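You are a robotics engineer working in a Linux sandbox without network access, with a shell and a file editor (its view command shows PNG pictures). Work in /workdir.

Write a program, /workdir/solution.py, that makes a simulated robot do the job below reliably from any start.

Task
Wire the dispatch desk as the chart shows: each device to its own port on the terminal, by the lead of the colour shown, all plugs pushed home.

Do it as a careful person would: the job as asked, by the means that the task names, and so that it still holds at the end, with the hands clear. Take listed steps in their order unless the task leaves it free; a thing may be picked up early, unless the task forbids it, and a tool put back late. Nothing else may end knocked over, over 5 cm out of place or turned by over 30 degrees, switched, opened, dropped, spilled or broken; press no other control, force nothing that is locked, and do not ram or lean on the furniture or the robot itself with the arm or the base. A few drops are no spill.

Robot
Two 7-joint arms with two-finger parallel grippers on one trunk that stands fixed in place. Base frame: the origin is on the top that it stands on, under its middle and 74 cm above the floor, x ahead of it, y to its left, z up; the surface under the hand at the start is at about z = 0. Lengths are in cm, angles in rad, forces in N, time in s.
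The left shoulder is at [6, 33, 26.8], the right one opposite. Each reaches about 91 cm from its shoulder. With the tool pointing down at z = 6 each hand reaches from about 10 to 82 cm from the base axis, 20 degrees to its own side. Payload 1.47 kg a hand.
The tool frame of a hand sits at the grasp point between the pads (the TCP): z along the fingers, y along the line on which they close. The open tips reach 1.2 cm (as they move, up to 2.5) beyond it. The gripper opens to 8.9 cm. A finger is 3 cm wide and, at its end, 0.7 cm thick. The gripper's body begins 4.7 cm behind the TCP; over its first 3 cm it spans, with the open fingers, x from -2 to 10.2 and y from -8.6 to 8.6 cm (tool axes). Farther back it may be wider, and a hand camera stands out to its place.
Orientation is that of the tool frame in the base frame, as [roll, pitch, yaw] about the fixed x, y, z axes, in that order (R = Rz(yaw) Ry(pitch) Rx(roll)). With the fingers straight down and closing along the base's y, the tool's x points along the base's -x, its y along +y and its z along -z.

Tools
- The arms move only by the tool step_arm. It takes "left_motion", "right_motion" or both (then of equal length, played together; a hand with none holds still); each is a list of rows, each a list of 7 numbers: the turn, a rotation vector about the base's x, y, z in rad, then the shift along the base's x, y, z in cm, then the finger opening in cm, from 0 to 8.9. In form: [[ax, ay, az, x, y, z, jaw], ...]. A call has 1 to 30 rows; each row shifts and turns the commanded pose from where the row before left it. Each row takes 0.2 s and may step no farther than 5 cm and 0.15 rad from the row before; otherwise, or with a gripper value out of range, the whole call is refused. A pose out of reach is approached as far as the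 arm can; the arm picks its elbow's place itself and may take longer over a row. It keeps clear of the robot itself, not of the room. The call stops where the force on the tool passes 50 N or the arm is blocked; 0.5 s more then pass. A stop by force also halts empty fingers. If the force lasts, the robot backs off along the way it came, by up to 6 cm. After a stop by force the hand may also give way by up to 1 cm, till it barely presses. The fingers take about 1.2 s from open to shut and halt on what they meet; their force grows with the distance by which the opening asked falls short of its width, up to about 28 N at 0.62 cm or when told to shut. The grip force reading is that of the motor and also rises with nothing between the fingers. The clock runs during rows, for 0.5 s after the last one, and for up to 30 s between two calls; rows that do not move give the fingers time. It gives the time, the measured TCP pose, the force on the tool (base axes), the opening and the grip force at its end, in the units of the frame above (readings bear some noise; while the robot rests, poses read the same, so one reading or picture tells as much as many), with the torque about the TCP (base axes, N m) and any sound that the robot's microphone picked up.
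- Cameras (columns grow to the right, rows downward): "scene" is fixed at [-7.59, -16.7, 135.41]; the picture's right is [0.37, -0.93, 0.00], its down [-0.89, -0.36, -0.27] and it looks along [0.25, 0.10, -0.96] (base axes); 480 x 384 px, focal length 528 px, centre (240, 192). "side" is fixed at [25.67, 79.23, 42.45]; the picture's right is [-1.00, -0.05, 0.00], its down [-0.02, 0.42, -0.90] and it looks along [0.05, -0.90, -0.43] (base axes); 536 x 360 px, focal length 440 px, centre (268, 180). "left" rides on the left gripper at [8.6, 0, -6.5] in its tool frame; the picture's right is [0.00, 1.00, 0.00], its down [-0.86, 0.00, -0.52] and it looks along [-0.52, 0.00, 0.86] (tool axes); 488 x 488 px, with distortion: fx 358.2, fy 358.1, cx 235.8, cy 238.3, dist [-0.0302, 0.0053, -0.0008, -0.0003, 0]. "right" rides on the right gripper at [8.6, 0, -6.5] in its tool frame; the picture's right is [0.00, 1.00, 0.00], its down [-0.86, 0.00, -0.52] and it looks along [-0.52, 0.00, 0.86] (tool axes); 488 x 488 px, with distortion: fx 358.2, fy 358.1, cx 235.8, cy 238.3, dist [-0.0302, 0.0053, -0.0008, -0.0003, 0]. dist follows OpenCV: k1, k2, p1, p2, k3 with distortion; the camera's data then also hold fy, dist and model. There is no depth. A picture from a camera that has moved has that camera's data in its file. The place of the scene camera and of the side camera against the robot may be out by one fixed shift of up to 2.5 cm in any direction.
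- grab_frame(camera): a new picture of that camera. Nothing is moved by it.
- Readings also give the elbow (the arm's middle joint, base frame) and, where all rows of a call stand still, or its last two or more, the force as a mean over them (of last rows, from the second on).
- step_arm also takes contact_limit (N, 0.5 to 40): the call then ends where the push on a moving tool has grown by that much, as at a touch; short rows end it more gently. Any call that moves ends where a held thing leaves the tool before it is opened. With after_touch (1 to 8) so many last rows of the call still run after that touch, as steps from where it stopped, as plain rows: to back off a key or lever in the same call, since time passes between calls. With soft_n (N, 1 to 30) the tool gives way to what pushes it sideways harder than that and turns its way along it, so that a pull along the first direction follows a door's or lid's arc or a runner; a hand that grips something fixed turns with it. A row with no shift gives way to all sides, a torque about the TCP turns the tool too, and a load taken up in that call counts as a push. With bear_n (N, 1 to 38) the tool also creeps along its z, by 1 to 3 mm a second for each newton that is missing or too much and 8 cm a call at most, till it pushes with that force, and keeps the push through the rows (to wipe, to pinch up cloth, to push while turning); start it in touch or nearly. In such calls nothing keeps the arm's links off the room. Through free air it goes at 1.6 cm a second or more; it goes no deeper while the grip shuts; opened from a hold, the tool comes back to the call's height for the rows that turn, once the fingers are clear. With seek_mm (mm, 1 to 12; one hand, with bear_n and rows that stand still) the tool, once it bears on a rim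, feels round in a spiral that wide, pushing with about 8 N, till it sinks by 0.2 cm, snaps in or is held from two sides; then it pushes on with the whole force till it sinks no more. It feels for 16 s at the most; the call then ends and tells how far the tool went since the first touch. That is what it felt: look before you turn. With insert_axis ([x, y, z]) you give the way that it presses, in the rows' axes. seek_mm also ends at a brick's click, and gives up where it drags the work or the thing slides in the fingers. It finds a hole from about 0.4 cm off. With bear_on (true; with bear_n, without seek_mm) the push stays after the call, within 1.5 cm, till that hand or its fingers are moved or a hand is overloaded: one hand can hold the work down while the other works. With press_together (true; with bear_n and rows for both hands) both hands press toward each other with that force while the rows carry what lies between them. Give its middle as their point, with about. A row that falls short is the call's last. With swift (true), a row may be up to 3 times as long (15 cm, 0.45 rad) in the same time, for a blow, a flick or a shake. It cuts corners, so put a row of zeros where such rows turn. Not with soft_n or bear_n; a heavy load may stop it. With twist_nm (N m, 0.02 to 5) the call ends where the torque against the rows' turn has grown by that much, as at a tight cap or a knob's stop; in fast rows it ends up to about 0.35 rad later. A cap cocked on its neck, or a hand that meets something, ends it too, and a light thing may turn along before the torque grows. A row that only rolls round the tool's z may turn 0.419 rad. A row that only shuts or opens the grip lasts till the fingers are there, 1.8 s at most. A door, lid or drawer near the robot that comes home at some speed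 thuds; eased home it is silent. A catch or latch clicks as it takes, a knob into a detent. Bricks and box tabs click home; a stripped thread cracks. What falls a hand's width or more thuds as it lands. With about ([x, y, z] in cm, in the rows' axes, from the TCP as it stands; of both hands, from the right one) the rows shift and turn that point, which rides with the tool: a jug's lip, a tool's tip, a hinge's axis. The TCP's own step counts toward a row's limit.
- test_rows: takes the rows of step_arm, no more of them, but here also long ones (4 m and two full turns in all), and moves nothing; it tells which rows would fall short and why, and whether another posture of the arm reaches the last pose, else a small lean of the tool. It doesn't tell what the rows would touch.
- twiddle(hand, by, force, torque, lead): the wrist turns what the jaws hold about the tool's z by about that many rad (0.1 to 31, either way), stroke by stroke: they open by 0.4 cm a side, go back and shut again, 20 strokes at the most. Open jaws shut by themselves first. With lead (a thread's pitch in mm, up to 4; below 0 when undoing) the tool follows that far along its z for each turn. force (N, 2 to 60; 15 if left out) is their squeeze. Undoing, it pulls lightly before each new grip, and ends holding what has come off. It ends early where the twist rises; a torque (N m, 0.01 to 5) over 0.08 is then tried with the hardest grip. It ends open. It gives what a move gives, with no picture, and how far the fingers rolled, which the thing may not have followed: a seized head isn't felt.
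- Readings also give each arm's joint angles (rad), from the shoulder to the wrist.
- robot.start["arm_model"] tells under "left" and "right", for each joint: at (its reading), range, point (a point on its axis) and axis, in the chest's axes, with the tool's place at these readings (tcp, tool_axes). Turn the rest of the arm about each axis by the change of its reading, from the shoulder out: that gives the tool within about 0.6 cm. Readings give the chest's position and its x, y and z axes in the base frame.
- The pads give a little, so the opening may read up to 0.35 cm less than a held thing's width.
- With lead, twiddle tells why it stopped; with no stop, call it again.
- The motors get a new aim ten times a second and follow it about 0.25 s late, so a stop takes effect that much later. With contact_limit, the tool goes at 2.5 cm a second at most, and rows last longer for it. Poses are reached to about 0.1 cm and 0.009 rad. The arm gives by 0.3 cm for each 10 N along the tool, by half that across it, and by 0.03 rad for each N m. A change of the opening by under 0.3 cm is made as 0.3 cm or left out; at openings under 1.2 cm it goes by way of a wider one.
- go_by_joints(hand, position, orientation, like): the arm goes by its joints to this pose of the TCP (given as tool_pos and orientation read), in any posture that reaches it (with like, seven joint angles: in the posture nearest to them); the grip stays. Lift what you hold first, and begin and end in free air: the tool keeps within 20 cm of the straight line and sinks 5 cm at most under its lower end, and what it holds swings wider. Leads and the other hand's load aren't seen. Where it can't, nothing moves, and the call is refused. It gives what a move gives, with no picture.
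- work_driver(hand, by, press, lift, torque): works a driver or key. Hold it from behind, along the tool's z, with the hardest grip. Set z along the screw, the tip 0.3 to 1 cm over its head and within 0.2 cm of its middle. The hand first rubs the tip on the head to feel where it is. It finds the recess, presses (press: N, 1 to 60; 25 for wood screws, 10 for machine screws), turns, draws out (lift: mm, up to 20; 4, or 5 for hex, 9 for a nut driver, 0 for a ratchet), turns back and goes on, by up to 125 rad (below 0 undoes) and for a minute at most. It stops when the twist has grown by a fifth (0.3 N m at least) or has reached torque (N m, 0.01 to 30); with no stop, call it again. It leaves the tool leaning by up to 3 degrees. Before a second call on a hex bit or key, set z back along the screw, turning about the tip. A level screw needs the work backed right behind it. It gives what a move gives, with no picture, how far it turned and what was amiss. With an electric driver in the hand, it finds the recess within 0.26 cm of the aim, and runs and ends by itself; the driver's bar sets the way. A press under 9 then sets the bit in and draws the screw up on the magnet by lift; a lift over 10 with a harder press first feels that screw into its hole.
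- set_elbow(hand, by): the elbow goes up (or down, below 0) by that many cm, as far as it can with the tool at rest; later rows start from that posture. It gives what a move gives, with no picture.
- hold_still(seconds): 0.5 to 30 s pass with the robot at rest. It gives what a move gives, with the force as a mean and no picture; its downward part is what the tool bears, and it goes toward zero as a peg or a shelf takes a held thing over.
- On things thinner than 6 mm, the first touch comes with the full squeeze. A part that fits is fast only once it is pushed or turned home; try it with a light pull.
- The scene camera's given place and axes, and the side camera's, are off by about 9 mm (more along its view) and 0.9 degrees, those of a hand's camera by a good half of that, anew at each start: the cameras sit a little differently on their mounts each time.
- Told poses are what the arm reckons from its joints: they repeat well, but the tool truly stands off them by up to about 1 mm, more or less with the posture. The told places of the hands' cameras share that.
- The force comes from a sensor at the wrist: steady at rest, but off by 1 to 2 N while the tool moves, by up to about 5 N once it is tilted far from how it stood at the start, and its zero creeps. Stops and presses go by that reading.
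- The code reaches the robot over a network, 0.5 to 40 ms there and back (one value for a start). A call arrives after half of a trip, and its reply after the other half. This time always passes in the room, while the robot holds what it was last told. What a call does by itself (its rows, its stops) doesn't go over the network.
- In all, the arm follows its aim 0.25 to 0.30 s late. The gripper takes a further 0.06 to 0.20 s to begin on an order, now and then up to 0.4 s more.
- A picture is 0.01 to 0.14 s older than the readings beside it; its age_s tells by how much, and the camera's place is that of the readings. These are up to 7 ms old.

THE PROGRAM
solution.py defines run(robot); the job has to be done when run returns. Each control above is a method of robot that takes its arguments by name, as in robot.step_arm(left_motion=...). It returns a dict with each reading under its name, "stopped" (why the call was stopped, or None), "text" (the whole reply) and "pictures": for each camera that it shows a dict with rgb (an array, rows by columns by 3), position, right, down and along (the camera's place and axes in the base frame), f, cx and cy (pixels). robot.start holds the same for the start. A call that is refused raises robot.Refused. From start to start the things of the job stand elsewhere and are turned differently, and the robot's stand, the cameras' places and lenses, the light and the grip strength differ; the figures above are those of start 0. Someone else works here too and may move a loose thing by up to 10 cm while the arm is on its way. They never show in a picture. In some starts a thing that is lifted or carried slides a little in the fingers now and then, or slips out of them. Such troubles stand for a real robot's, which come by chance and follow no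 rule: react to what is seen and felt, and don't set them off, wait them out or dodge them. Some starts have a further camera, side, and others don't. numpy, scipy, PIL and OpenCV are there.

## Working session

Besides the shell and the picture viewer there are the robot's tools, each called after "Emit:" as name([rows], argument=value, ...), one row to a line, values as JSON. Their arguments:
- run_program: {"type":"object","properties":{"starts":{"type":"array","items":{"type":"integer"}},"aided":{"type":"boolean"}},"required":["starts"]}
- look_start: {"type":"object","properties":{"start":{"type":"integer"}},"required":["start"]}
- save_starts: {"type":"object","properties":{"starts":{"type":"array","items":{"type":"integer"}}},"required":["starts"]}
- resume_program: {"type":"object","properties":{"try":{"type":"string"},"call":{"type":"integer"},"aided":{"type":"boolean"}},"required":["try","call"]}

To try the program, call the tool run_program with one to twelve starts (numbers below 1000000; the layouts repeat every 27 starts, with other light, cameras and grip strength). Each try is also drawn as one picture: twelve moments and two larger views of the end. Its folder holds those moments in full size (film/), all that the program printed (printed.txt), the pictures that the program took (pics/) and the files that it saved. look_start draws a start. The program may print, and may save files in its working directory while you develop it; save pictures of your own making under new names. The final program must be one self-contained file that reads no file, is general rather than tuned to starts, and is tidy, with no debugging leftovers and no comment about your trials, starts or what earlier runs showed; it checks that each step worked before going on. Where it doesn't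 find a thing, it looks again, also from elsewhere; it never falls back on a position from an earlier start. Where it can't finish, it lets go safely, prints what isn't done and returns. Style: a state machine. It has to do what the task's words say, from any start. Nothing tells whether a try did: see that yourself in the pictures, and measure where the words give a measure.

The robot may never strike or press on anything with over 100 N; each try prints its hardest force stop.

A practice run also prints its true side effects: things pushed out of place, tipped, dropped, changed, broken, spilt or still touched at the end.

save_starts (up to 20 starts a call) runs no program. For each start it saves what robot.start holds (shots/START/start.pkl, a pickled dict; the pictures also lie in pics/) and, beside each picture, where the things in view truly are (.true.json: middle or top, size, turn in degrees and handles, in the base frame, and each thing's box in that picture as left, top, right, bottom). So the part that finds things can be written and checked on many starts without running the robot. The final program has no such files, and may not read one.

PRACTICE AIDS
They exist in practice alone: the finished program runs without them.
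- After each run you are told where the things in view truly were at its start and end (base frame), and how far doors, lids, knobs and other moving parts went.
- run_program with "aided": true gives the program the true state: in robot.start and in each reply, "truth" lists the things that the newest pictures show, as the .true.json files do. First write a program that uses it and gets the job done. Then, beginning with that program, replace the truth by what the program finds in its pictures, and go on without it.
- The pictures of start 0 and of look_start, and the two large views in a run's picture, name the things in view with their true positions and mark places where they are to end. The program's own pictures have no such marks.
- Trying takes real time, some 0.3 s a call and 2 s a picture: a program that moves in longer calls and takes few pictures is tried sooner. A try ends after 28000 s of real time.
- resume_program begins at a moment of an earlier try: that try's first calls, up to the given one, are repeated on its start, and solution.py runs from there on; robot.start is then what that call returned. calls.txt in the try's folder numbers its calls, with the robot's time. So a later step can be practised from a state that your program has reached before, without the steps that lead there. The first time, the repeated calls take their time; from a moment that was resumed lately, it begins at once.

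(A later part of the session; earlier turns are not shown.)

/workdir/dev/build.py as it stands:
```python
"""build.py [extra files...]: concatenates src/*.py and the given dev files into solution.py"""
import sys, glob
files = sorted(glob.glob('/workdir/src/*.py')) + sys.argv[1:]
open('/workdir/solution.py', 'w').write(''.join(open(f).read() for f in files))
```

Emit:
run_program(starts=[73,75,76,79,80,82,84,85,86,87,101,104])

```text
start 73: the program ran to its end; ended at 771 s after 437 calls; force stops 0; side effects: none; picture: runs/043_start73/film.png
truly, at the start (base frame, cm): blue lead middle [30.3, -13.0, 0.3]; blue plug middle [32.0, 10.4, 0.8], turned -4.0 degrees; blue plug middle [28.7, -36.4, 0.8], turned 176.0 degrees; green lead middle [16.0, -18.3, 0.3]; green plug middle [12.1, -0.8, 0.8], turned 13.0 degrees; green plug middle [20.0, -35.8, 0.8], turned -167.0 degrees; red lead middle [28.0, 28.7, 0.3]; red plug middle [31.7, 46.2, 0.8], turned -12.0 degrees; red plug middle [24.2, 11.1, 0.8], turned 168.0 degrees; white lead middle [25.7, -27.1, 0.3]; white plug middle [22.8, -7.9, 0.8], turned 17.0 degrees; white plug middle [24.7, -46.4, 0.8], turned 173.0 degrees; yellow lead middle [16.8, 23.0, 0.3]; yellow plug middle [17.4, 42.6, 0.8], turned -2.0 degrees; yellow plug middle [16.1, 3.3, 0.8], turned 178.0 degrees; wiring chart middle [63.2, -0.6, 13.3], turned -91.0 degrees
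truly, at the end (base frame, cm): blue lead middle [27.6, 16.9, 1.5]; blue plug middle [37.4, 31.5, 3.4], turned -88.0 degrees; blue plug middle [37.4, 1.7, 3.5], turned -91.0 degrees; green lead middle [28.1, 12.1, 1.8]; green plug middle [37.4, 17.0, 3.4], turned -91.0 degrees; green plug middle [37.4, 5.2, 3.4], turned -90.0 degrees; red lead middle [28.7, -9.8, 1.8]; red plug middle [37.4, -1.9, 3.4], turned -92.0 degrees; red plug middle [37.4, -19.0, 3.4], turned -89.0 degrees; white lead middle [28.9, -16.9, 1.6]; white plug middle [37.4, -5.6, 3.4], turned -89.0 degrees; white plug middle [37.4, -29.0, 3.5], turned -90.0 degrees; yellow lead middle [31.4, -24.3, 2.8]; yellow plug middle [37.6, -9.2, 3.4], turned -90.0 degrees; yellow plug middle [37.6, -39.4, 3.4], turned -91.0 degrees
All plugs are home.
rpR22 bIL ypR bIR wIL wIL rIR rcR rIL yIR yIL gIL gIR clock 771 real 2582

start 75: the program ran to its end; ended at 1646 s after 996 calls; force stops 0; side effects: none; picture: runs/043_start75/film.png
truly, at the start (base frame, cm): blue lead middle [31.1, 13.2, 0.4]; blue plug middle [30.2, 36.6, 0.8], turned 2.0 degrees; blue plug middle [35.1, -9.8, 0.9], turned -158.0 degrees; green lead middle [32.3, -16.1, 0.3]; green plug middle [33.4, 1.8, 0.8], turned -2.0 degrees; green plug middle [31.2, -34.1, 0.8], turned 177.0 degrees; red lead middle [30.2, 33.2, 0.3]; red plug middle [25.8, 50.5, 0.8], turned 15.0 degrees; red plug middle [34.9, 15.8, 0.8], turned -165.0 degrees; white lead middle [20.8, -23.0, 0.3]; white plug middle [25.2, -4.1, 0.8], turned -13.0 degrees; white plug middle [16.4, -42.0, 0.8], turned 167.0 degrees; yellow lead middle [18.3, 25.8, 0.3]; yellow plug middle [19.9, 45.4, 0.8], turned -5.0 degrees; yellow plug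 middle [16.7, 6.3, 0.8], turned 175.0 degrees; wiring chart middle [63.8, 3.7, 13.3], turned -90.0 degrees
truly, at the end (base frame, cm): blue lead middle [28.6, 22.0, 1.2]; blue plug middle [37.4, 36.4, 3.4], turned -88.0 degrees; blue plug middle [37.4, 6.6, 3.4], turned -90.0 degrees; green lead middle [28.3, 17.4, 1.7]; green plug middle [37.4, 22.0, 3.4], turned -91.0 degrees; green plug middle [37.4, 10.2, 3.4], turned -90.0 degrees; red lead middle [28.7, -4.3, 1.7]; red plug middle [37.4, 3.0, 3.4], turned -90.0 degrees; red plug middle [37.4, -14.1, 3.4], turned -89.0 degrees; white lead middle [28.9, -11.9, 1.5]; white plug middle [37.5, -0.6, 3.4], turned -90.0 degrees; white plug middle [37.5, -24.0, 3.4], turned -91.0 degrees; yellow lead middle [31.4, -19.3, 2.8]; yellow plug middle [37.6, -4.2, 3.4], turned -90.0 degrees; yellow plug middle [37.6, -34.5, 3.4], turned -91.0 degrees
All plugs are home.
bcR rpR28 ypR16 bpL wpR16 gcR gpR bpR wIL wIR rIR gpL bIL gpL rIR !carry>release bIR !grip>release !plan>plan bIL !carry>release bIL !stop bcL rIL gcR ycL gcL yIR gcR yIL gcR bcR bcR bcL gIL bIL !grip>release bIL !carry>turn !turn>aim gIR clock 1646 real 5184

start 76: the program ran to its end; ended at 1353 s after 770 calls; force stops 2, the hardest at 50 N; side effects: none; picture: runs/043_start76/film.png
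truly, at the start (base frame, cm): blue lead middle [35.5, 22.2, 0.3]; blue plug middle [35.8, 45.7, 0.8], turned -1.0 degrees; blue plug middle [35.1, -1.2, 0.8], turned 179.0 degrees; green lead middle [11.4, -1.5, 0.3]; green plug middle [14.6, 16.2, 0.8], turned -10.0 degrees; green plug middle [8.2, -19.1, 0.8], turned 170.0 degrees; red lead middle [22.9, 45.0, 0.4]; red plug middle [29.4, 61.7, 0.8], turned -22.0 degrees; red plug middle [16.5, 28.2, 0.8], turned 159.0 degrees; white lead middle [24.9, -5.8, 0.3]; white plug middle [24.6, 13.7, 0.8], turned 1.0 degrees; white plug middle [25.3, -25.3, 0.8], turned -179.0 degrees; yellow lead middle [29.2, 51.7, 0.3]; yellow plug middle [25.8, 71.0, 0.8], turned 10.0 degrees; yellow plug middle [32.6, 32.3, 0.8], turned -170.0 degrees; wiring chart middle [63.9, 17.5, 13.3], turned -89.0 degrees
truly, at the end (base frame, cm): blue lead middle [28.1, 35.2, 1.4]; blue plug middle [37.4, 51.5, 3.4], turned -89.0 degrees; blue plug middle [37.4, 21.6, 3.4], turned -90.0 degrees; green lead middle [28.2, 32.2, 1.7]; green plug middle [37.4, 37.0, 3.4], turned -91.0 degrees; green plug middle [37.4, 25.2, 3.5], turned -90.0 degrees; red lead middle [28.7, 10.5, 1.9]; red plug middle [37.4, 18.0, 3.5], turned -91.0 degrees; red plug middle [37.4, 1.0, 3.4], turned -90.0 degrees; white lead middle [28.9, 3.1, 1.5]; white plug middle [37.4, 14.4, 3.4], turned -89.0 degrees; white plug middle [37.5, -9.0, 3.4], turned -91.0 degrees; yellow lead middle [31.4, -4.3, 2.6]; yellow plug middle [37.6, 10.8, 3.4], turned -90.0 degrees; yellow plug middle [37.6, -19.5, 3.4], turned -91.0 degrees
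All plugs are home.
bpL28 ypL16 rpL bIL ypR16 wIL bIL ycL rcL wIR rpL16 !plan>plan rpL rpL16 rIR yIL !aim>put_down yIR rcR ycR rIL gIL !plan>plan gpL !plan>plan gpL gIR !nosnap !check>press !press>check yIL clock 1353 real 4384

start 79: the program ran to its end; ended at 1302 s after 777 calls; force stops 1, the hardest at 50 N; side effects: none; picture: runs/043_start79/film.png
truly, at the start (base frame, cm): blue lead middle [34.6, -4.4, 0.3]; blue plug middle [34.9, 19.1, 0.8], turned -1.0 degrees; blue plug middle [34.3, -27.8, 0.8], turned 179.0 degrees; green lead middle [14.4, -25.3, 0.3]; green plug middle [12.1, -7.5, 0.8], turned 7.0 degrees; green plug middle [16.7, -43.1, 0.8], turned -173.0 degrees; red lead middle [20.6, 8.3, 0.3]; red plug middle [23.7, 25.9, 0.8], turned -10.0 degrees; red plug middle [17.5, -9.4, 0.8], turned 170.0 degrees; white lead middle [26.4, -23.9, 0.3]; white plug middle [22.1, -4.9, 0.8], turned 13.0 degrees; white plug middle [30.7, -42.9, 0.8], turned -167.0 degrees; yellow lead middle [31.4, 18.7, 0.3]; yellow plug middle [35.6, 37.8, 0.8], turned -12.0 degrees; yellow plug middle [27.1, -0.5, 0.8], turned 168.0 degrees; wiring chart middle [64.4, -1.5, 13.3], turned -89.0 degrees
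truly, at the end (base frame, cm): blue lead middle [27.4, 16.8, 1.8]; blue plug middle [37.4, 31.5, 3.4], turned -89.0 degrees; blue plug middle [37.4, 1.6, 3.5], turned -90.0 degrees; green lead middle [28.1, 12.1, 1.6]; green plug middle [37.4, 17.0, 3.4], turned -90.0 degrees; green plug middle [37.4, 5.2, 3.4], turned -90.0 degrees; red lead middle [28.6, -9.9, 2.0]; red plug middle [37.4, -2.0, 3.5], turned -90.0 degrees; red plug middle [37.4, -19.0, 3.4], turned -90.0 degrees; white lead middle [29.0, -16.8, 1.6]; white plug middle [37.5, -5.6, 3.4], turned -90.0 degrees; white plug middle [37.5, -29.0, 3.4], turned -89.0 degrees; yellow lead middle [31.5, -24.0, 2.3]; yellow plug middle [37.7, -9.2, 3.4], turned -90.0 degrees; yellow plug middle [37.6, -39.4, 3.4], turned -92.0 degrees
All plugs are home.
bpL22 !grip>release gpR bpR16 bpR22 ypL22 !grip>release ycL gIL wpR rpL22 !grip>release gIR ycL ypL16 bIL yIR rcR bIR !plan>plan rIR !stop rcR wIR !nosnap !check>press !press>check wcR ycR yIL wIR rIR rIL clock 1302 real 3929

start 80: the program ran to its end; ended at 1140 s after 619 calls; force stops 0; side effects: none; picture: runs/043_start80/film.png
truly, at the start (base frame, cm): blue lead middle [32.0, -22.3, 0.3]; blue plug middle [32.9, 0.9, 0.8], turned -4.0 degrees; blue plug middle [34.5, -45.6, 0.8], turned -167.0 degrees; green lead middle [26.2, -36.5, 0.3]; green plug middle [21.5, -19.1, 0.8], turned 16.0 degrees; green plug middle [31.5, -53.8, 0.8], turned -158.0 degrees; red lead middle [33.2, 6.1, 0.3]; red plug middle [33.1, 24.0, 0.8], turned 0.0 degrees; red plug middle [33.3, -11.8, 0.8], turned -180.0 degrees; white lead middle [20.3, -28.4, 0.3]; white plug middle [15.6, -9.5, 0.8], turned 14.0 degrees; white plug middle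 [25.0, -47.3, 0.8], turned -166.0 degrees; yellow lead middle [10.0, 2.0, 0.3]; yellow plug middle [12.4, 21.5, 0.8], turned -7.0 degrees; yellow plug middle [7.5, -17.5, 0.8], turned 173.0 degrees; wiring chart middle [63.6, -11.1, 13.3], turned -91.0 degrees
truly, at the end (base frame, cm): blue lead middle [27.4, 6.7, 1.7]; blue plug middle [37.4, 21.4, 3.4], turned -87.0 degrees; blue plug middle [37.4, -8.3, 3.5], turned -91.0 degrees; green lead middle [28.1, 2.1, 1.6]; green plug middle [37.4, 7.0, 3.4], turned -91.0 degrees; green plug middle [37.4, -4.8, 3.4], turned -90.0 degrees; red lead middle [28.6, -19.5, 1.6]; red plug middle [37.4, -11.9, 3.4], turned -94.0 degrees; red plug middle [37.4, -28.9, 3.4], turned -93.0 degrees; white lead middle [28.9, -27.0, 1.5]; white plug middle [37.4, -39.0, 3.4], turned -91.0 degrees; yellow lead middle [31.4, -34.3, 2.8]; yellow plug middle [37.6, -49.5, 3.4], turned -91.0 degrees
All plugs are home.
bpL16 rcR gpR ycR gIR !insert>aim gIR rpR bIL !insert>aim !insert>aim !insert>put_down bpL wIR !plan>plan rpL bIL bIR wcR wIL rIR rIL yIR yIL clock 1140 real 3615

start 82: the program ran to its end; ended at 1007 s after 577 calls; force stops 0; side effects: none; picture: runs/043_start82/film.png
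truly, at the start (base frame, cm): blue lead middle [27.3, 2.3, 0.3]; blue plug middle [27.5, 25.6, 0.8], turned 0.0 degrees; blue plug middle [25.9, -20.9, 0.8], turned 172.0 degrees; green lead middle [30.3, -36.0, 0.3]; green plug middle [35.3, -18.9, 0.8], turned -6.0 degrees; green plug middle [24.6, -53.1, 0.8], turned 166.0 degrees; red lead middle [34.1, 15.4, 0.3]; red plug middle [33.6, 33.3, 0.8], turned 1.0 degrees; red plug middle [34.5, -2.6, 0.8], turned -179.0 degrees; white lead middle [31.9, -30.8, 0.4]; white plug middle [31.0, -11.5, 0.8], turned 1.0 degrees; white plug middle [31.3, -49.9, 0.8], turned 168.0 degrees; yellow lead middle [24.7, 25.8, 0.3]; yellow plug middle [30.4, 44.6, 0.8], turned -17.0 degrees; yellow plug middle [19.1, 7.0, 0.8], turned 163.0 degrees; wiring chart middle [64.0, -1.1, 13.3], turned -91.0 degrees
truly, at the end (base frame, cm): blue lead middle [27.6, 16.9, 1.3]; blue plug middle [37.4, 31.5, 3.4], turned -90.0 degrees; blue plug middle [37.4, 1.6, 3.4], turned -90.0 degrees; green lead middle [28.2, 10.2, 1.7]; green plug middle [37.4, 17.0, 3.4], turned -90.0 degrees; green plug middle [37.4, 5.2, 3.4], turned -89.0 degrees; red lead middle [28.6, -9.7, 1.9]; red plug middle [37.4, -2.0, 3.5], turned -90.0 degrees; red plug middle [37.4, -18.9, 3.4], turned -91.0 degrees; white lead middle [28.8, -17.1, 1.6]; white plug middle [37.4, -5.6, 3.4], turned -89.0 degrees; white plug middle [37.5, -29.0, 3.4], turned -90.0 degrees; yellow lead middle [31.4, -24.3, 2.8]; yellow plug middle [37.7, -9.2, 3.4], turned -90.0 degrees; yellow plug middle [37.6, -39.4, 3.4], turned -91.0 degrees
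All plugs are home.
ypL16 rpR22 rpR16 bIL rpL16 bIR gpL22 gIL wpR ypR gIR wIR wcR wIR rIR rIL yIR yIL clock 1006 real 3281

start 84: the program ran to its end; ended at 963 s after 539 calls; force stops 0; side effects: none; picture: runs/043_start84/film.png
truly, at the start (base frame, cm): blue lead middle [32.5, 3.3, 0.3]; blue plug middle [35.9, 26.5, 0.8], turned -8.0 degrees; blue plug middle [29.1, -19.9, 0.8], turned 172.0 degrees; green lead middle [15.1, -14.8, 0.3]; green plug middle [15.3, 3.0, 0.8], turned -1.0 degrees; green plug middle [14.7, -32.7, 0.8], turned 179.0 degrees; red lead middle [26.0, 27.8, 0.3]; red plug middle [26.9, 45.7, 0.8], turned -3.0 degrees; red plug middle [25.2, 9.9, 0.8], turned 177.0 degrees; white lead middle [20.3, -22.7, 0.3]; white plug middle [25.9, -4.0, 0.8], turned -18.0 degrees; white plug middle [13.9, -41.1, 0.8], turned 155.0 degrees; yellow lead middle [22.2, 28.5, 0.3]; yellow plug middle [23.0, 48.2, 0.8], turned -2.0 degrees; yellow plug middle [21.3, 8.9, 0.8], turned 177.0 degrees; wiring chart middle [62.8, -1.8, 13.3], turned -87.0 degrees
truly, at the end (base frame, cm): blue lead middle [27.8, 15.2, 2.0]; blue plug middle [37.4, 31.5, 3.4], turned 91.0 degrees; blue plug middle [37.4, 1.6, 3.4], turned 90.0 degrees; green lead middle [28.5, 13.1, 1.6]; green plug middle [37.4, 17.1, 3.4], turned -92.0 degrees; green plug middle [37.4, 5.2, 3.4], turned -90.0 degrees; red lead middle [28.7, -9.6, 1.5]; red plug middle [37.4, -2.0, 3.3], turned -91.0 degrees; red plug middle [37.4, -19.0, 3.4], turned -91.0 degrees; white lead middle [28.8, -16.9, 1.7]; white plug middle [37.4, -5.6, 3.5], turned -90.0 degrees; white plug middle [37.5, -29.0, 3.4], turned -90.0 degrees; yellow lead middle [31.6,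 -24.3, 2.3]; yellow plug middle [37.6, -9.2, 3.4], turned -90.0 degrees; yellow plug middle [37.6, -39.5, 3.4], turned -90.0 degrees
All plugs are home.
bcR yIR yIL !plan>plan bcL rIR rIL gIL wcR gIR wIR bIL !grip>release bpL16 bcL bIL !carry>turn !turn>aim !insert>aim bIR wIL clock 963 real 3384

start 85: the program ran to its end; ended at 1105 s after 645 calls; force stops 0; side effects: none; picture: runs/043_start85/film.png
truly, at the start (base frame, cm): blue lead middle [34.2, -3.4, 0.3]; blue plug middle [36.4, 20.1, 0.8], turned -4.0 degrees; blue plug middle [31.9, -26.7, 0.8], turned 178.0 degrees; green lead middle [14.5, -4.5, 0.3]; green plug middle [16.3, 13.4, 0.8], turned -6.0 degrees; green plug middle [12.7, -22.4, 0.8], turned 174.0 degrees; red lead middle [28.0, 27.5, 0.3]; red plug middle [23.6, 44.8, 0.8], turned 14.0 degrees; red plug middle [32.5, 10.1, 0.8], turned -166.0 degrees; white lead middle [31.1, -20.5, 0.3]; white plug middle [27.3, -1.4, 0.8], turned 11.0 degrees; white plug middle [34.7, -39.6, 0.8], turned -169.0 degrees; yellow lead middle [17.6, 34.0, 0.3]; yellow plug middle [12.6, 53.1, 0.8], turned 15.0 degrees; yellow plug middle [22.5, 15.0, 0.8], turned -165.0 degrees; ticket roll middle [62.0, 44.0, 4.0], turned -90.0 degrees
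truly, at the end (base frame, cm): blue lead middle [27.7, 26.6, 1.7]; blue plug middle [37.4, 41.5, 3.4], turned -91.0 degrees; blue plug middle [37.4, 11.6, 3.5], turned -90.0 degrees; green lead middle [28.1, 22.1, 1.6]; green plug middle [37.4, 27.1, 3.4], turned -92.0 degrees; green plug middle [37.4, 15.2, 3.4], turned -89.0 degrees; red lead middle [29.1, 0.7, 2.1]; red plug middle [37.4, 8.1, 3.4], turned -91.0 degrees; red plug middle [37.4, -9.1, 3.4], turned -86.0 degrees; white lead middle [28.8, -6.8, 1.5]; white plug middle [37.4, 4.4, 3.4], turned -88.0 degrees; white plug middle [37.5, -18.9, 3.4], turned -91.0 degrees; yellow lead middle [31.5, -14.3, 2.7]; yellow plug middle [37.6, 0.8, 3.4], turned -90.0 degrees; yellow plug middle [37.7, -29.5, 3.4], turned -90.0 degrees
All plugs are home.
wcR rpL ypL wIL bcR bpL wIR bpR28 !grip>release bpR28 yIR yIL rIR rIL gIL gIR bIL !carry>release bcR bIL !stop bcL bIL bIR clock 1105 real 3627

start 86: the program ran to its end; ended at 951 s after 521 calls; force stops 0; side effects: none; picture: runs/043_start86/film.png
truly, at the start (base frame, cm): blue lead middle [32.8, -8.9, 0.3]; blue plug middle [30.6, 14.5, 0.8], turned 5.0 degrees; blue plug middle [35.0, -32.2, 0.8], turned -175.0 degrees; green lead middle [14.4, -20.9, 0.3]; green plug middle [19.7, -38.1, 0.8], turned -163.0 degrees; red lead middle [36.8, 26.5, 0.3]; red plug middle [37.0, 44.4, 0.8], turned -1.0 degrees; red plug middle [36.6, 8.5, 0.8], turned 179.0 degrees; white lead middle [25.9, -28.4, 0.3]; white plug middle [23.9, -9.0, 0.8], turned 6.0 degrees; white plug middle [27.9, -47.8, 0.8], turned -174.0 degrees; yellow lead middle [24.4, 21.4, 0.3]; yellow plug middle [24.5, 41.0, 0.8], turned 0.0 degrees; yellow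 plug middle [24.4, 1.7, 0.8], turned 180.0 degrees; wiring chart middle [63.5, -0.8, 13.3], turned -93.0 degrees; ticket roll middle [62.0, 34.0, 4.0], turned -90.0 degrees
truly, at the end (base frame, cm): blue lead middle [27.6, 16.9, 1.5]; blue plug middle [37.4, 31.5, 3.5], turned -89.0 degrees; blue plug middle [37.4, 1.6, 3.4], turned -90.0 degrees; green lead middle [28.1, 12.0, 1.7]; green plug middle [37.4, 17.0, 3.4], turned -91.0 degrees; green plug middle [37.4, 5.2, 3.4], turned -90.0 degrees; red lead middle [28.5, -9.6, 2.2]; red plug middle [37.4, -1.9, 3.5], turned -92.0 degrees; red plug middle [37.4, -18.9, 3.4], turned -92.0 degrees; white lead middle [28.9, -16.8, 1.6]; white plug middle [37.4, -5.6, 3.4], turned -90.0 degrees; white plug middle [37.4, -29.0, 3.5], turned -90.0 degrees; yellow lead middle [31.4, -24.3, 2.7]; yellow plug middle [37.6, -9.2, 3.4], turned -90.0 degrees; yellow plug middle [37.6, -39.5, 3.4], turned -91.0 degrees
All plugs are home.
bpL gpL28 wIL wIL yIR yIL bpR16 rpL16 rpR28 bpR rIR rIL bIR bIL gIL gIR clock 951 real 2895

start 87: the program ran to its end; ended at 980 s after 556 calls; force stops 0; side effects: none; picture: runs/043_start87/film.png
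truly, at the start (base frame, cm): blue lead middle [33.5, -7.8, 0.3]; blue plug middle [34.0, 15.6, 0.8], turned -1.0 degrees; blue plug middle [32.9, -31.2, 0.8], turned 179.0 degrees; green lead middle [13.8, -12.4, 0.3]; green plug middle [7.6, 4.3, 0.8], turned 21.0 degrees; green plug middle [20.1, -29.3, 0.8], turned -159.0 degrees; red lead middle [31.3, 31.9, 0.3]; red plug middle [35.6, 49.3, 0.8], turned -14.0 degrees; red plug middle [27.0, 14.5, 0.8], turned 166.0 degrees; white lead middle [24.9, -22.7, 0.3]; white plug middle [25.1, -3.2, 0.8], turned 0.0 degrees; white plug middle [24.7, -42.1, 0.8], turned 180.0 degrees; yellow lead middle [18.1, 23.2, 0.3]; yellow plug middle [22.9, 42.2, 0.8], turned -14.0 degrees; yellow plug middle [13.3, 4.1, 0.8], turned 166.0 degrees; wiring chart middle [62.4, 2.7, 13.3], turned -91.0 degrees
truly, at the end (base frame, cm): blue lead middle [27.6, 22.0, 1.4]; blue plug middle [37.4, 36.5, 3.4], turned -89.0 degrees; blue plug middle [37.4, 6.7, 3.4], turned -91.0 degrees; green lead middle [28.1, 17.0, 1.7]; green plug middle [37.4, 22.0, 3.4], turned -90.0 degrees; green plug middle [37.4, 10.2, 3.4], turned -90.0 degrees; red lead middle [28.6, -4.4, 1.8]; red plug middle [37.4, 3.0, 3.4], turned -90.0 degrees; red plug middle [37.4, -13.9, 3.4], turned -92.0 degrees; white lead middle [28.9, -11.8, 1.5]; white plug middle [37.4, -0.6, 3.4], turned -90.0 degrees; white plug middle [37.5, -24.0, 3.4], turned -90.0 degrees; yellow lead middle [31.4, -19.2, 2.8]; yellow plug middle [37.7, -4.2, 3.4], turned -90.0 degrees; yellow plug middle [37.6, -34.4, 3.4], turned -91.0 degrees
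All plugs are home.
bpL16 !plan>plan gpR16 ypR16 ypL16 wIL wIR rIR rIL !stop bpR rIL bIR bIL yIR yIL !plan>plan gpL16 gIL gIR clock 980 real 3015

start 101: the program ran to its end; ended at 1235 s after 695 calls; force stops 1, the hardest at 50 N; side effects: none; picture: runs/043_start101/film.png
truly, at the start (base frame, cm): blue lead middle [36.0, -18.9, 0.3]; blue plug middle [36.0, 4.5, 0.8], turned 0.0 degrees; blue plug middle [36.0, -42.4, 0.8], turned 180.0 degrees; green lead middle [26.2, -43.7, 0.3]; green plug middle [20.4, -26.7, 0.8], turned 19.0 degrees; green plug middle [32.0, -60.7, 0.8], turned -161.0 degrees; red lead middle [32.3, -1.0, 0.3]; red plug middle [30.0, 16.8, 0.8], turned 9.0 degrees; red plug middle [33.6, -18.9, 0.8], turned -179.0 degrees; white lead middle [32.9, -42.8, 0.3]; white plug middle [26.2, -24.5, 0.8], turned 20.0 degrees; white plug middle [39.5, -61.1, 0.8], turned -160.0 degrees; yellow lead middle [12.3, 2.5, 0.3]; yellow plug middle [10.2, 22.0, 0.8], turned 6.0 degrees; yellow plug middle [14.3, -17.0, 0.8], turned -174.0 degrees; wiring chart middle [63.9, -13.2, 13.3], turned -91.0 degrees
truly, at the end (base frame, cm): blue lead middle [27.5, 6.9, 1.4]; blue plug middle [37.4, 21.4, 3.4], turned -87.0 degrees; blue plug middle [37.4, -8.3, 3.4], turned -92.0 degrees; green lead middle [28.0, 1.9, 1.7]; green plug middle [37.4, 7.1, 3.4], turned -91.0 degrees; green plug middle [37.4, -4.8, 3.4], turned -89.0 degrees; red lead middle [28.6, -19.7, 1.7]; red plug middle [37.4, -12.0, 3.4], turned -91.0 degrees; red plug middle [37.4, -28.9, 3.4], turned -92.0 degrees; white lead middle [28.9, -26.6, 1.6]; white plug middle [37.4, -15.6, 3.4], turned -91.0 degrees; white plug middle [37.4, -39.0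, 3.4], turned -91.0 degrees; yellow lead middle [31.6, -34.5, 2.9]; yellow plug middle [37.6, -19.2, 3.4], turned -90.0 degrees; yellow plug middle [37.6, -49.4, 3.4], turned -91.0 degrees
All plugs are home.
rcL rcL bpL28 bIL bIR wpL gpR16 !plan>plan wpL22 gpR gpR gIR !nosnap !check>press !press>check gIR wIR wIL rIR rIL yIR ypR16 !plan>plan ycR ypR16 yIL clock 1235 real 3645

start 104: the program ran to its end; ended at 1366 s after 806 calls; force stops 0; side effects: none; picture: runs/043_start104/film.png
truly, at the start (base frame, cm): blue lead middle [30.3, -11.8, 0.4]; blue plug middle [29.9, 11.5, 0.8], turned 2.0 degrees; blue plug middle [29.3, -35.0, 0.8], turned 176.0 degrees; green lead middle [34.8, -16.6, 0.3]; green plug middle [33.0, 1.2, 0.8], turned 5.0 degrees; green plug middle [37.5, -34.4, 0.8], turned -169.0 degrees; red lead middle [27.7, 28.8, 0.3]; red plug middle [31.3, 46.4, 0.8], turned -12.0 degrees; red plug middle [24.1, 11.2, 0.8], turned 168.0 degrees; white lead middle [31.8, -28.1, 0.3]; white plug middle [27.6, -9.4, 0.8], turned 4.0 degrees; white plug middle [36.1, -46.7, 0.8], turned -170.0 degrees; yellow lead middle [19.3, 19.3, 0.3]; yellow plug middle [14.6, 38.4, 0.8], turned 14.0 degrees; yellow plug middle [24.0, 0.2, 0.8], turned -166.0 degrees; wiring chart middle [62.9, -0.6, 13.3], turned -85.0 degrees
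truly, at the end (base frame, cm): blue lead middle [27.7, 17.3, 1.3]; blue plug middle [37.4, 31.6, 3.4], turned -92.0 degrees; blue plug middle [37.4, 1.7, 3.4], turned -92.0 degrees; green lead middle [28.1, 12.0, 1.8]; green plug middle [37.4, 17.0, 3.4], turned -90.0 degrees; green plug middle [37.4, 5.2, 3.4], turned -89.0 degrees; red lead middle [28.7, -9.8, 1.7]; red plug middle [37.4, -2.0, 3.5], turned -90.0 degrees; red plug middle [37.5, -19.0, 3.4], turned -90.0 degrees; white lead middle [29.8, -15.0, 1.9]; white plug middle [37.4, -5.6, 3.4], turned -90.0 degrees; white plug middle [37.4, -28.9, 3.4], turned -92.0 degrees; yellow lead middle [31.4, -24.2, 2.6]; yellow plug middle [37.7, -9.2, 3.4], turned -90.0 degrees; yellow plug middle [37.6, -39.4, 3.4], turned -92.0 degrees
All plugs are home.
gpR16 gpL wpL bpR16 wIR wIL bcR bpR16 gpL bpR ypR bpR bpR rpL bcR bIL ypR rpR22 !carry>release bIR !stop bcR rIR rIL bIL gIR gIR yIR yIL clock 1366 real 4426
```

```bash
cd /workdir && python3 dev/build.py && wc solution.py && ls runs | tail -30
```

```text
 1827 11111 92677 solution.py
038_start1
039_start0
039_start1
040_start0
040_start1
041_start51
042_start61
042_start62
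042_start63
042_start64
042_start65
042_start66
042_start67
042_start68
042_start69
042_start71
042_start78
042_start97
043_start101
043_start104
043_start73
043_start75
043_start76
043_start79
043_start80
043_start82
043_start84
043_start85
043_start86
043_start87
```

```bash
cd /workdir && cat src/a_head.py src/b_view.py src/c_rig.py
```

```text
"""Wire the dispatch desk as its chart shows.

Lengths are in cm, angles in rad unless a name says degrees, forces in N. The base frame has x
ahead, y to the left and z up; the desk top is z = 0. A plug's heading is the direction in which
its nose points; the sockets face the robot, so a plug goes in at heading 0.
"""
from dataclasses import dataclass, field
from enum import Enum
from functools import cached_property

import cv2
import numpy as np
from scipy import ndimage, sparse
from scipy.optimize import least_squares
from scipy.sparse.csgraph import dijkstra
from scipy.spatial import cKDTree
from scipy.spatial.transform import Rotation

HANDS = ("left", "right")
SIDE = {"left": 1, "right": -1}
OTHER = {"left": "right", "right": "left"}
COLOURS = ("red", "yellow", "green", "blue", "white")
UP = np.array([0.0, 0.0, 1.0])

# The parts, as built.
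BODY_HALF = np.array([1.5, 0.83, 0.8])    # plug body: along its axis, across, up
BODY_ROUNDING = 0.2
BOOT_END = 2.5                            # from the body's middle back to where the cable begins
CABLE_RADIUS = 0.2
SOCKET_SIZE = {"slot": (1.35, 0.6), "round": (0.7, 0.7), "jack": (1.32, 0.92)}
NOSE_LENGTH = {"slot": 0.9, "round": 1.0, "jack": 1.3}
PORT_PITCH = 3.6
NODES = 13                                # points by which a lead is modelled
SAG_LENGTH = 9.0                          # a cable that leaves a socket sinks to the desk over about this

# The robot's feet on the desk: middle and radius.
BASE = {"left": np.array([6.0, 33.0]), "right": np.array([6.0, -33.0])}
FEET = ((BASE["left"], 6.4), (BASE["right"], 6.4), (np.zeros(2), 5.0))
SHOULDER = {"left": np.array([9.0, 23.5]), "right": np.array([9.0, -23.5])}    # its housing, on a parked arm

# The hand.
CAMERA_PLACE = np.array([8.6, 0.0, -6.5])
CAMERA_AXES = np.array([[0.0, 1.0, 0.0], [-0.85624, 0.0, -0.51658], [-0.51658, 0.0, 0.85624]])
FINGER_HALF_WIDTH = 1.6
JAW_WIDE = 8.9


def unit(heading):
    return np.array([np.cos(heading), np.sin(heading), 0.0])


def ramp(value, low, high):
    """0 at low, 1 at high, straight between and level beyond."""
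    return np.clip((value - low) / (high - low), 0, 1)


def flat_unit(heading):
    return np.stack([np.cos(heading), np.sin(heading)], -1)


def wrap(angle):
    return (angle + np.pi) % (2 * np.pi) - np.pi


def spin(axis, angle):
    return Rotation.from_euler(axis, angle).as_matrix()


def tool_axes(heading, lean=0.0, roll=0.0):
    """Tool pointing down with its camera behind it; lean swings the fingers toward the heading."""
    return spin("z", heading) @ spin("x", roll) @ spin("y", -lean) @ np.diag([-1.0, 1.0, -1.0])


def tip_reach(opening):
    """How far the finger tips stand beyond the TCP; the fingers swing on links 5.5 cm long."""
    return np.sqrt(5.5 ** 2 - (opening / 2 - 0.9) ** 2) - 3.13


def sample(image, uv, order=1):
    return ndimage.map_coordinates(image, [uv[..., 1], uv[..., 0]], order=order, mode="nearest")


# ------------------------------------------------------------------------------------ cameras

class View:
    """A picture of a hand camera. seat is the camera's told place on the tool, mount how it truly sits."""

    def __init__(self, picture, seat, mount, opening):
        self.rgb = np.asarray(picture["rgb"])
        self.opening = opening
        self.focal = np.array([picture["f"], picture.get("fy", picture["f"])], float)
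        self.centre = np.array([picture["cx"], picture["cy"]], float)
        self.dist = np.array(picture.get("dist", np.zeros(5)), float)
        told = np.array([picture["right"], picture["down"], picture["along"]], float)
        self.tool_axes = Rotation.from_matrix(told.T @ CAMERA_AXES).as_matrix()
        self.tool_place = np.array(picture["position"], float) - self.tool_axes @ seat
        self.set_mount(mount)

    def set_mount(self, mount):
        """mount: shift and rotation vector of the camera against its nominal pose, in its own axes."""
        self.place = self.from_tool(CAMERA_PLACE + mount[:3] @ CAMERA_AXES)
        self.axes = Rotation.from_rotvec(mount[3:6]).as_matrix().T @ CAMERA_AXES @ self.tool_axes.T

    def from_tool(self, points):
        return self.tool_place + points @ self.tool_axes.T

    def project(self, points):
        local = (points - self.place) @ self.axes.T
        depth = np.maximum(local[..., 2], 1e-3)
        x, y = np.clip(local[..., 0] / depth, -1.5, 1.5), np.clip(local[..., 1] / depth, -1.5, 1.5)
        k1, k2, p1, p2, k3 = self.dist
        r2 = x * x + y * y
        gain = 1 + r2 * (k1 + r2 * (k2 + r2 * k3))
        bent = np.stack([x * gain + 2 * p1 * x * y + p2 * (r2 + 2 * x * x),
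                         y * gain + 2 * p2 * x * y + p1 * (r2 + 2 * y * y)], -1)
        return bent * self.focal + self.centre

    def rays(self, uv):
        matrix = np.array([[self.focal[0], 0, self.centre[0]], [0, self.focal[1], self.centre[1]], [0, 0, 1]])
        flat = cv2.undistortPoints(np.asarray(uv, float).reshape(-1, 1, 2), matrix, self.dist)[:, 0]
        return (np.c_[flat, np.ones(len(flat))] @ self.axes).reshape(np.shape(uv)[:-1] + (3,))

    def onto_plane(self, uv, axis, level):
        rays = self.rays(uv)
        return self.place + rays * ((level - self.place[axis]) / rays[..., axis])[..., None]

    def warp(self, image, points):
        uv = self.project(points).astype(np.float32)
        return cv2.remap(image, uv[..., 0], uv[..., 1], cv2.INTER_LINEAR)

    def clear_of_fingers(self, margin=0.15):
        """Mask of the pixels that the hand's own fingers don't cover."""
        mask = np.ones(self.rgb.shape[:2], np.uint8)
        blocks = (((-1.6, 1.6), (0.0, 0.72), (-4.0, 0.0)), ((-0.8, 0.8), (0.7, 1.45), (-4.0, -0.8)),
                  ((-1.7, 1.7), (0.4, 2.1), (-5.2, -3.5)), ((-1.7, 1.7), (1.0, 4.5), (-7.5, -5.0)))
        for sign in (1, -1):
            for spans in blocks:
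                grown = [(low - margin, high + margin) for low, high in spans]
                corners = np.stack(np.meshgrid(*grown), -1).reshape(-1, 3)
                corners = (corners + [0, self.opening / 2, tip_reach(self.opening)]) * [1, sign, 1]
                outline = cv2.convexHull(self.project(self.from_tool(corners)).astype(np.int32))
                cv2.fillConvexPoly(mask, outline, 0)
        mask[:2], mask[-2:], mask[:, :2], mask[:, -2:] = 0, 0, 0, 0
        return mask


def edge_offsets(strength, spots):
    """Where each row of strength peaks, to a fraction of the spacing of spots, and how high."""
    rows = np.arange(len(strength))
    best = np.clip(strength.argmax(1), 1, len(spots) - 2)
    before, peak, after = (strength[rows, best + k] for k in (-1, 0, 1))
    shift = np.clip(0.5 * (before - after) / np.minimum(before - 2 * peak + after, -1e-9), -1, 1)
    inner = (peak >= before) & (peak >= after)
    return spots[best] + shift * (spots[1] - spots[0]), peak * inner


# Outline edges of one finger, from the middle of its pad's tip: ends and outward direction.
FINGER_EDGES = (((1.498, 0.30, 0.018), (1.498, 0.58, 0.018), (0, 0, 1)),
                ((-1.1, 0.0, 0.026), (1.0, 0.0, 0.026), (0, -1, 1)),
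                ((-1.469, 0.007, -3.2), (-1.469, 0.007, -0.35), (0, -1, 0)),
                ((1.588, 0.689, -1.1), (1.588, 0.689, -0.35), (0, 1, 0)))


def finger_outline(view, opening):
    """Points on the fingers' outline in the picture, with their outward normals."""
    points, along, outward = [], [], []
    for sign in (1, -1):
        mirror = np.array([1, sign, 1])
        for start, end, normal in FINGER_EDGES:
            count = max(6, int(np.linalg.norm(np.subtract(end, start)) / 0.15))
            points.append((np.linspace(start, end, count) + [0, opening / 2, tip_reach(opening)]) * mirror)
            along.append(np.tile(np.subtract(end, start) * mirror, (count, 1)))
            outward.append(np.tile(normal * mirror, (count, 1)))
    points, along, outward = np.vstack(points), np.vstack(along), np.vstack(outward)
    uv = view.project(view.from_tool(points))
    tangent = view.project(view.from_tool(points + 0.01 * along)) - uv
    normals = np.c_[-tangent[:, 1], tangent[:, 0]] / np.linalg.norm(tangent, axis=1, keepdims=True)
    normals *= np.sign(np.sum(normals * (view.project(view.from_tool(points + 0.01 * outward)) - uv), 1))[:, None]
    return points, uv, normals


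def calibrate_mount(views):
    """Find how a hand's camera sits on its mount from the outline of the hand's black fingers."""
    greys = [view.rgb.astype(np.float32).mean(2) for view in views]
    steps = np.arange(-1.8, 1.81, 0.12)
    shifts = np.stack(np.meshgrid(steps, steps, steps), -1).reshape(-1, 3)
    score = np.zeros(len(shifts))
    for view, grey in zip(views, greys):
        view.set_mount(np.zeros(6))
        points, _, normals = finger_outline(view, view.opening)
        shade = np.log(cv2.GaussianBlur(grey, (0, 0), 2.0) + 10)
        uv = view.project(view.from_tool(points[::3])[None] - (shifts @ view.axes)[:, None])
        contrast = sample(shade, uv + 4 * normals[::3], 0) - sample(shade, uv - 4 * normals[::3], 0)
        score += np.clip(contrast, -0.3, 0.6).mean(1)
    guess = np.r_[shifts[score.argmax()], np.zeros(3 + len(views))]
    smooth = [cv2.GaussianBlur(grey, (0, 0), 0.8) for grey in greys]

    def outlines(params):
        for view, slack in zip(views, params[6:]):
            view.set_mount(params[:6])
            yield finger_outline(view, view.opening + slack)[1:]

    for reach in (7, 4, 2.5):
        spots = np.arange(-reach, reach + 0.01, 0.5)
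        seen = []
        for grey, (uv, normals) in zip(smooth, outlines(guess)):
            profile = sample(grey, uv[:, None] + spots[:, None] * normals[:, None], 3)
            offsets, peaks = edge_offsets(np.gradient(profile, axis=1), spots)
            good = (peaks > 3) & (uv.min(1) > reach) & (uv.max(1) < len(grey) - reach)
            seen.append((uv + offsets[:, None] * normals, normals, good))

        def misfit(params):
            gaps = np.concatenate([np.sum((uv - found) * normals, 1)[good]
                                   for (uv, _), (found, normals, good) in zip(outlines(params), seen)])
            robust = np.sign(gaps) * np.sqrt(np.log1p((gaps / (0.12 * reach)) ** 2))
            return np.r_[robust / 2, params[:3] / 0.6, params[3:6] / 0.005, params[6:] / 0.03]

        fit = least_squares(misfit, guess, x_scale=np.r_[[0.1] * 3, [0.005] * 3, [0.03] * len(views)])
        guess = fit.x
    for view in views:
        view.set_mount(guess[:6])
    total = sum(len(good) for _, _, good in seen)
    return guess[:6], np.sum(np.abs(fit.fun[:-len(guess)]) < 0.5) / total



# --------------------------------------------------------------------------------------- arms

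TRAVEL_HEIGHT = 25.0


def pose(place, heading, lean=0.0, roll=0.0):
    """A pose of a tool as one vector: x, y, z, heading, lean, roll."""
    return np.r_[place, heading, lean, roll]


def moved(start, x=0.0, y=0.0, z=0.0):
    return start + [x, y, z, 0, 0, 0]


def backed(start, distance):
    """A pose drawn back along its fingers."""
    return moved(start, *(-distance * tool_axes(*start[3:])[:, 2]))


def raised(start):
    return moved(start, z=max(0.0, TRAVEL_HEIGHT - start[2]))


class Rig:
    """The two arms: keeps track of what they were told, moves them and takes their pictures."""

    def __init__(self, robot):
        self.robot = robot
        self.reading = robot.start
        self.aim = {hand: np.zeros(6) for hand in HANDS}
        self.aim = {hand: self.measured(hand) for hand in HANDS}
        self.jaw = {hand: min(self.opening(hand), JAW_WIDE) for hand in HANDS}
        self.mount = {hand: np.zeros(6) for hand in HANDS}
        self.seat = {hand: (robot.start["pictures"][hand]["position"] - self.aim[hand][:3]) @ self.axes(hand)
                     for hand in HANDS}
        self.heard = ""

    def axes(self, hand):
        return Rotation.from_euler("xyz", self.reading[hand + "_orientation"]).as_matrix()

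    def measured(self, hand):
        heading, roll, dip = Rotation.from_matrix(self.axes(hand) @ tool_axes(0.0).T).as_euler("ZXY")
        near = self.aim[hand][3]
        return pose(self.reading[hand + "_tool_pos"], near + wrap(heading - near), -dip, roll)

    def opening(self, hand):
        return self.reading[hand + "_gripper_width"]

    def force(self, hand):
        return np.array(self.reading[hand + "_ft_force"], float)

    def look(self, hand):
        picture = self.robot.grab_frame(camera=hand)["pictures"][hand]
        return View(picture, self.seat[hand], self.mount[hand], self.opening(hand))

    def steps(self, hand, path, stride, turn):
        """The poses along a path from the hand's aim, at most stride and turn apart."""
        poses = [self.aim[hand]]
        for goal in path:
            gap = goal - poses[-1]
            count = max(np.linalg.norm(gap[:3]) / stride, np.abs(gap[3:]).sum() / turn, 1)
            poses.extend(np.linspace(poses[-1], goal, int(np.ceil(count)) + 1)[1:])
        return poses

    def rows(self, hand, poses):
        rows = []
        for before, after in zip(poses, poses[1:]):
            turn = Rotation.from_matrix(tool_axes(*after[3:]) @ tool_axes(*before[3:]).T).as_rotvec()
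            rows.append([*turn.tolist(), *(after - before)[:3].tolist(), float(self.jaw[hand])])
        return rows

    def arc(self, hand, goal):
        """A path to the goal that keeps its distance from the arm's own foot."""
        ends = np.array([self.aim[hand], goal])
        offsets = ends[:, :2] - BASE[hand]
        bearings, radii = np.arctan2(offsets[:, 1], offsets[:, 0]), np.linalg.norm(offsets, axis=1)
        path = np.linspace(*ends, 8)
        path[:, :2] = BASE[hand] + np.linspace(*radii, 8)[:, None] * flat_unit(np.linspace(*bearings, 8))
        return path[1:]

    def travel(self, hand, goal):
        """Rise, then go to the goal at travelling height or more, with the elbow up. False if it fails."""
        if self.aim[hand][2] < TRAVEL_HEIGHT - 1:
            self.move({hand: [raised(self.aim[hand])]})
        goal = raised(goal)
        bearing = np.arctan2(*(goal[:2] - BASE[hand])[::-1])
        twist = np.clip(SIDE[hand] * (goal[3] - bearing) - np.pi, -2.9, 2.9)
        try:
            self.reading = self.robot.go_by_joints(
                hand=hand, position=goal[:3].tolist(), like=[-SIDE[hand] * bearing, -0.2, 0.0, 2.3, 0.0, 1.0, twist],
                orientation=Rotation.from_matrix(tool_axes(*goal[3:])).as_euler("xyz").tolist())
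        except self.robot.Refused:
            path = self.arc(hand, goal)
            return self.reaches(hand, path) and not self.move({hand: path})
        self.heard += self.reading["text"]
        self.aim[hand] = goal
        self.settle(hand, self.reading["stopped"])
        return not self.reading["stopped"]

    def go(self, hand, goal, jaw):
        """Travel to a goal and come down on it from above, with the fingers at an opening. False if it fails."""
        if not self.travel(hand, goal):
            return False
        self.jaw[hand] = jaw
        return not self.move({hand: [goal] * 2})

    def park(self, hand):
        goal = pose([22.0, SIDE[hand] * 52.0, 38.0], SIDE[hand] * np.radians(70))
        if np.abs(goal - self.aim[hand]).max() > 0.5:
            self.travel(hand, goal)

    def settle(self, hand, stopped):
        """Take the measured pose for the aim where the two have parted."""
        gap = np.abs(self.measured(hand) - self.aim[hand])
        if stopped or (np.linalg.norm(self.force(hand)) < 5 and (gap[:3].max() > 0.22 or gap[3:].max() > 0.02)):
            self.aim[hand] = self.measured(hand)

    def reaches(self, hand, path):
        """Whether the arm can follow the whole path from where it stands."""
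        poses = next(poses for stride in (5, 8, 12, 20, 400)
                     if len(poses := self.steps(hand, path, stride, stride / 20)) <= 31)
        rows = self.rows(hand, poses)
        try:
            return "short" not in self.robot.test_rows(**{hand + "_motion": rows})["text"]
        except self.robot.Refused:
            return False

    def move(self, paths, stride=4.5, **options):
        """Play a path of poses for one hand or both; returns why it was stopped, or None."""
        poses = {hand: self.steps(hand, path, stride, 0.13) for hand, path in paths.items()}
        length = max(len(steps) for steps in poses.values())
        for steps in poses.values():
            steps.extend([steps[-1]] * (length - len(steps)))
        for first in range(0, length - 1, 30):
            parts = {hand: steps[first:first + 31] for hand, steps in poses.items()}
            motions = {hand + "_motion": self.rows(hand, part) for hand, part in parts.items()}
            self.reading = self.robot.step_arm(**motions, **options)
            self.heard += self.reading["text"]
            stopped = self.reading["stopped"]
            if "out of reach" in self.reading["text"] or "would meet" in self.reading["text"]:
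                stopped = stopped or "out of reach"
            for hand, part in parts.items():
                self.aim[hand] = part[-1]
                self.settle(hand, stopped or "bear_n" in options)
            if stopped:
                return stopped
        return None

    def wait(self, hand, rows, **options):
        return self.move({hand: [self.aim[hand]] * rows}, **options)

    def set_jaw(self, hand, opening):
        self.jaw[hand] = opening
        return self.wait(hand, 1)
```

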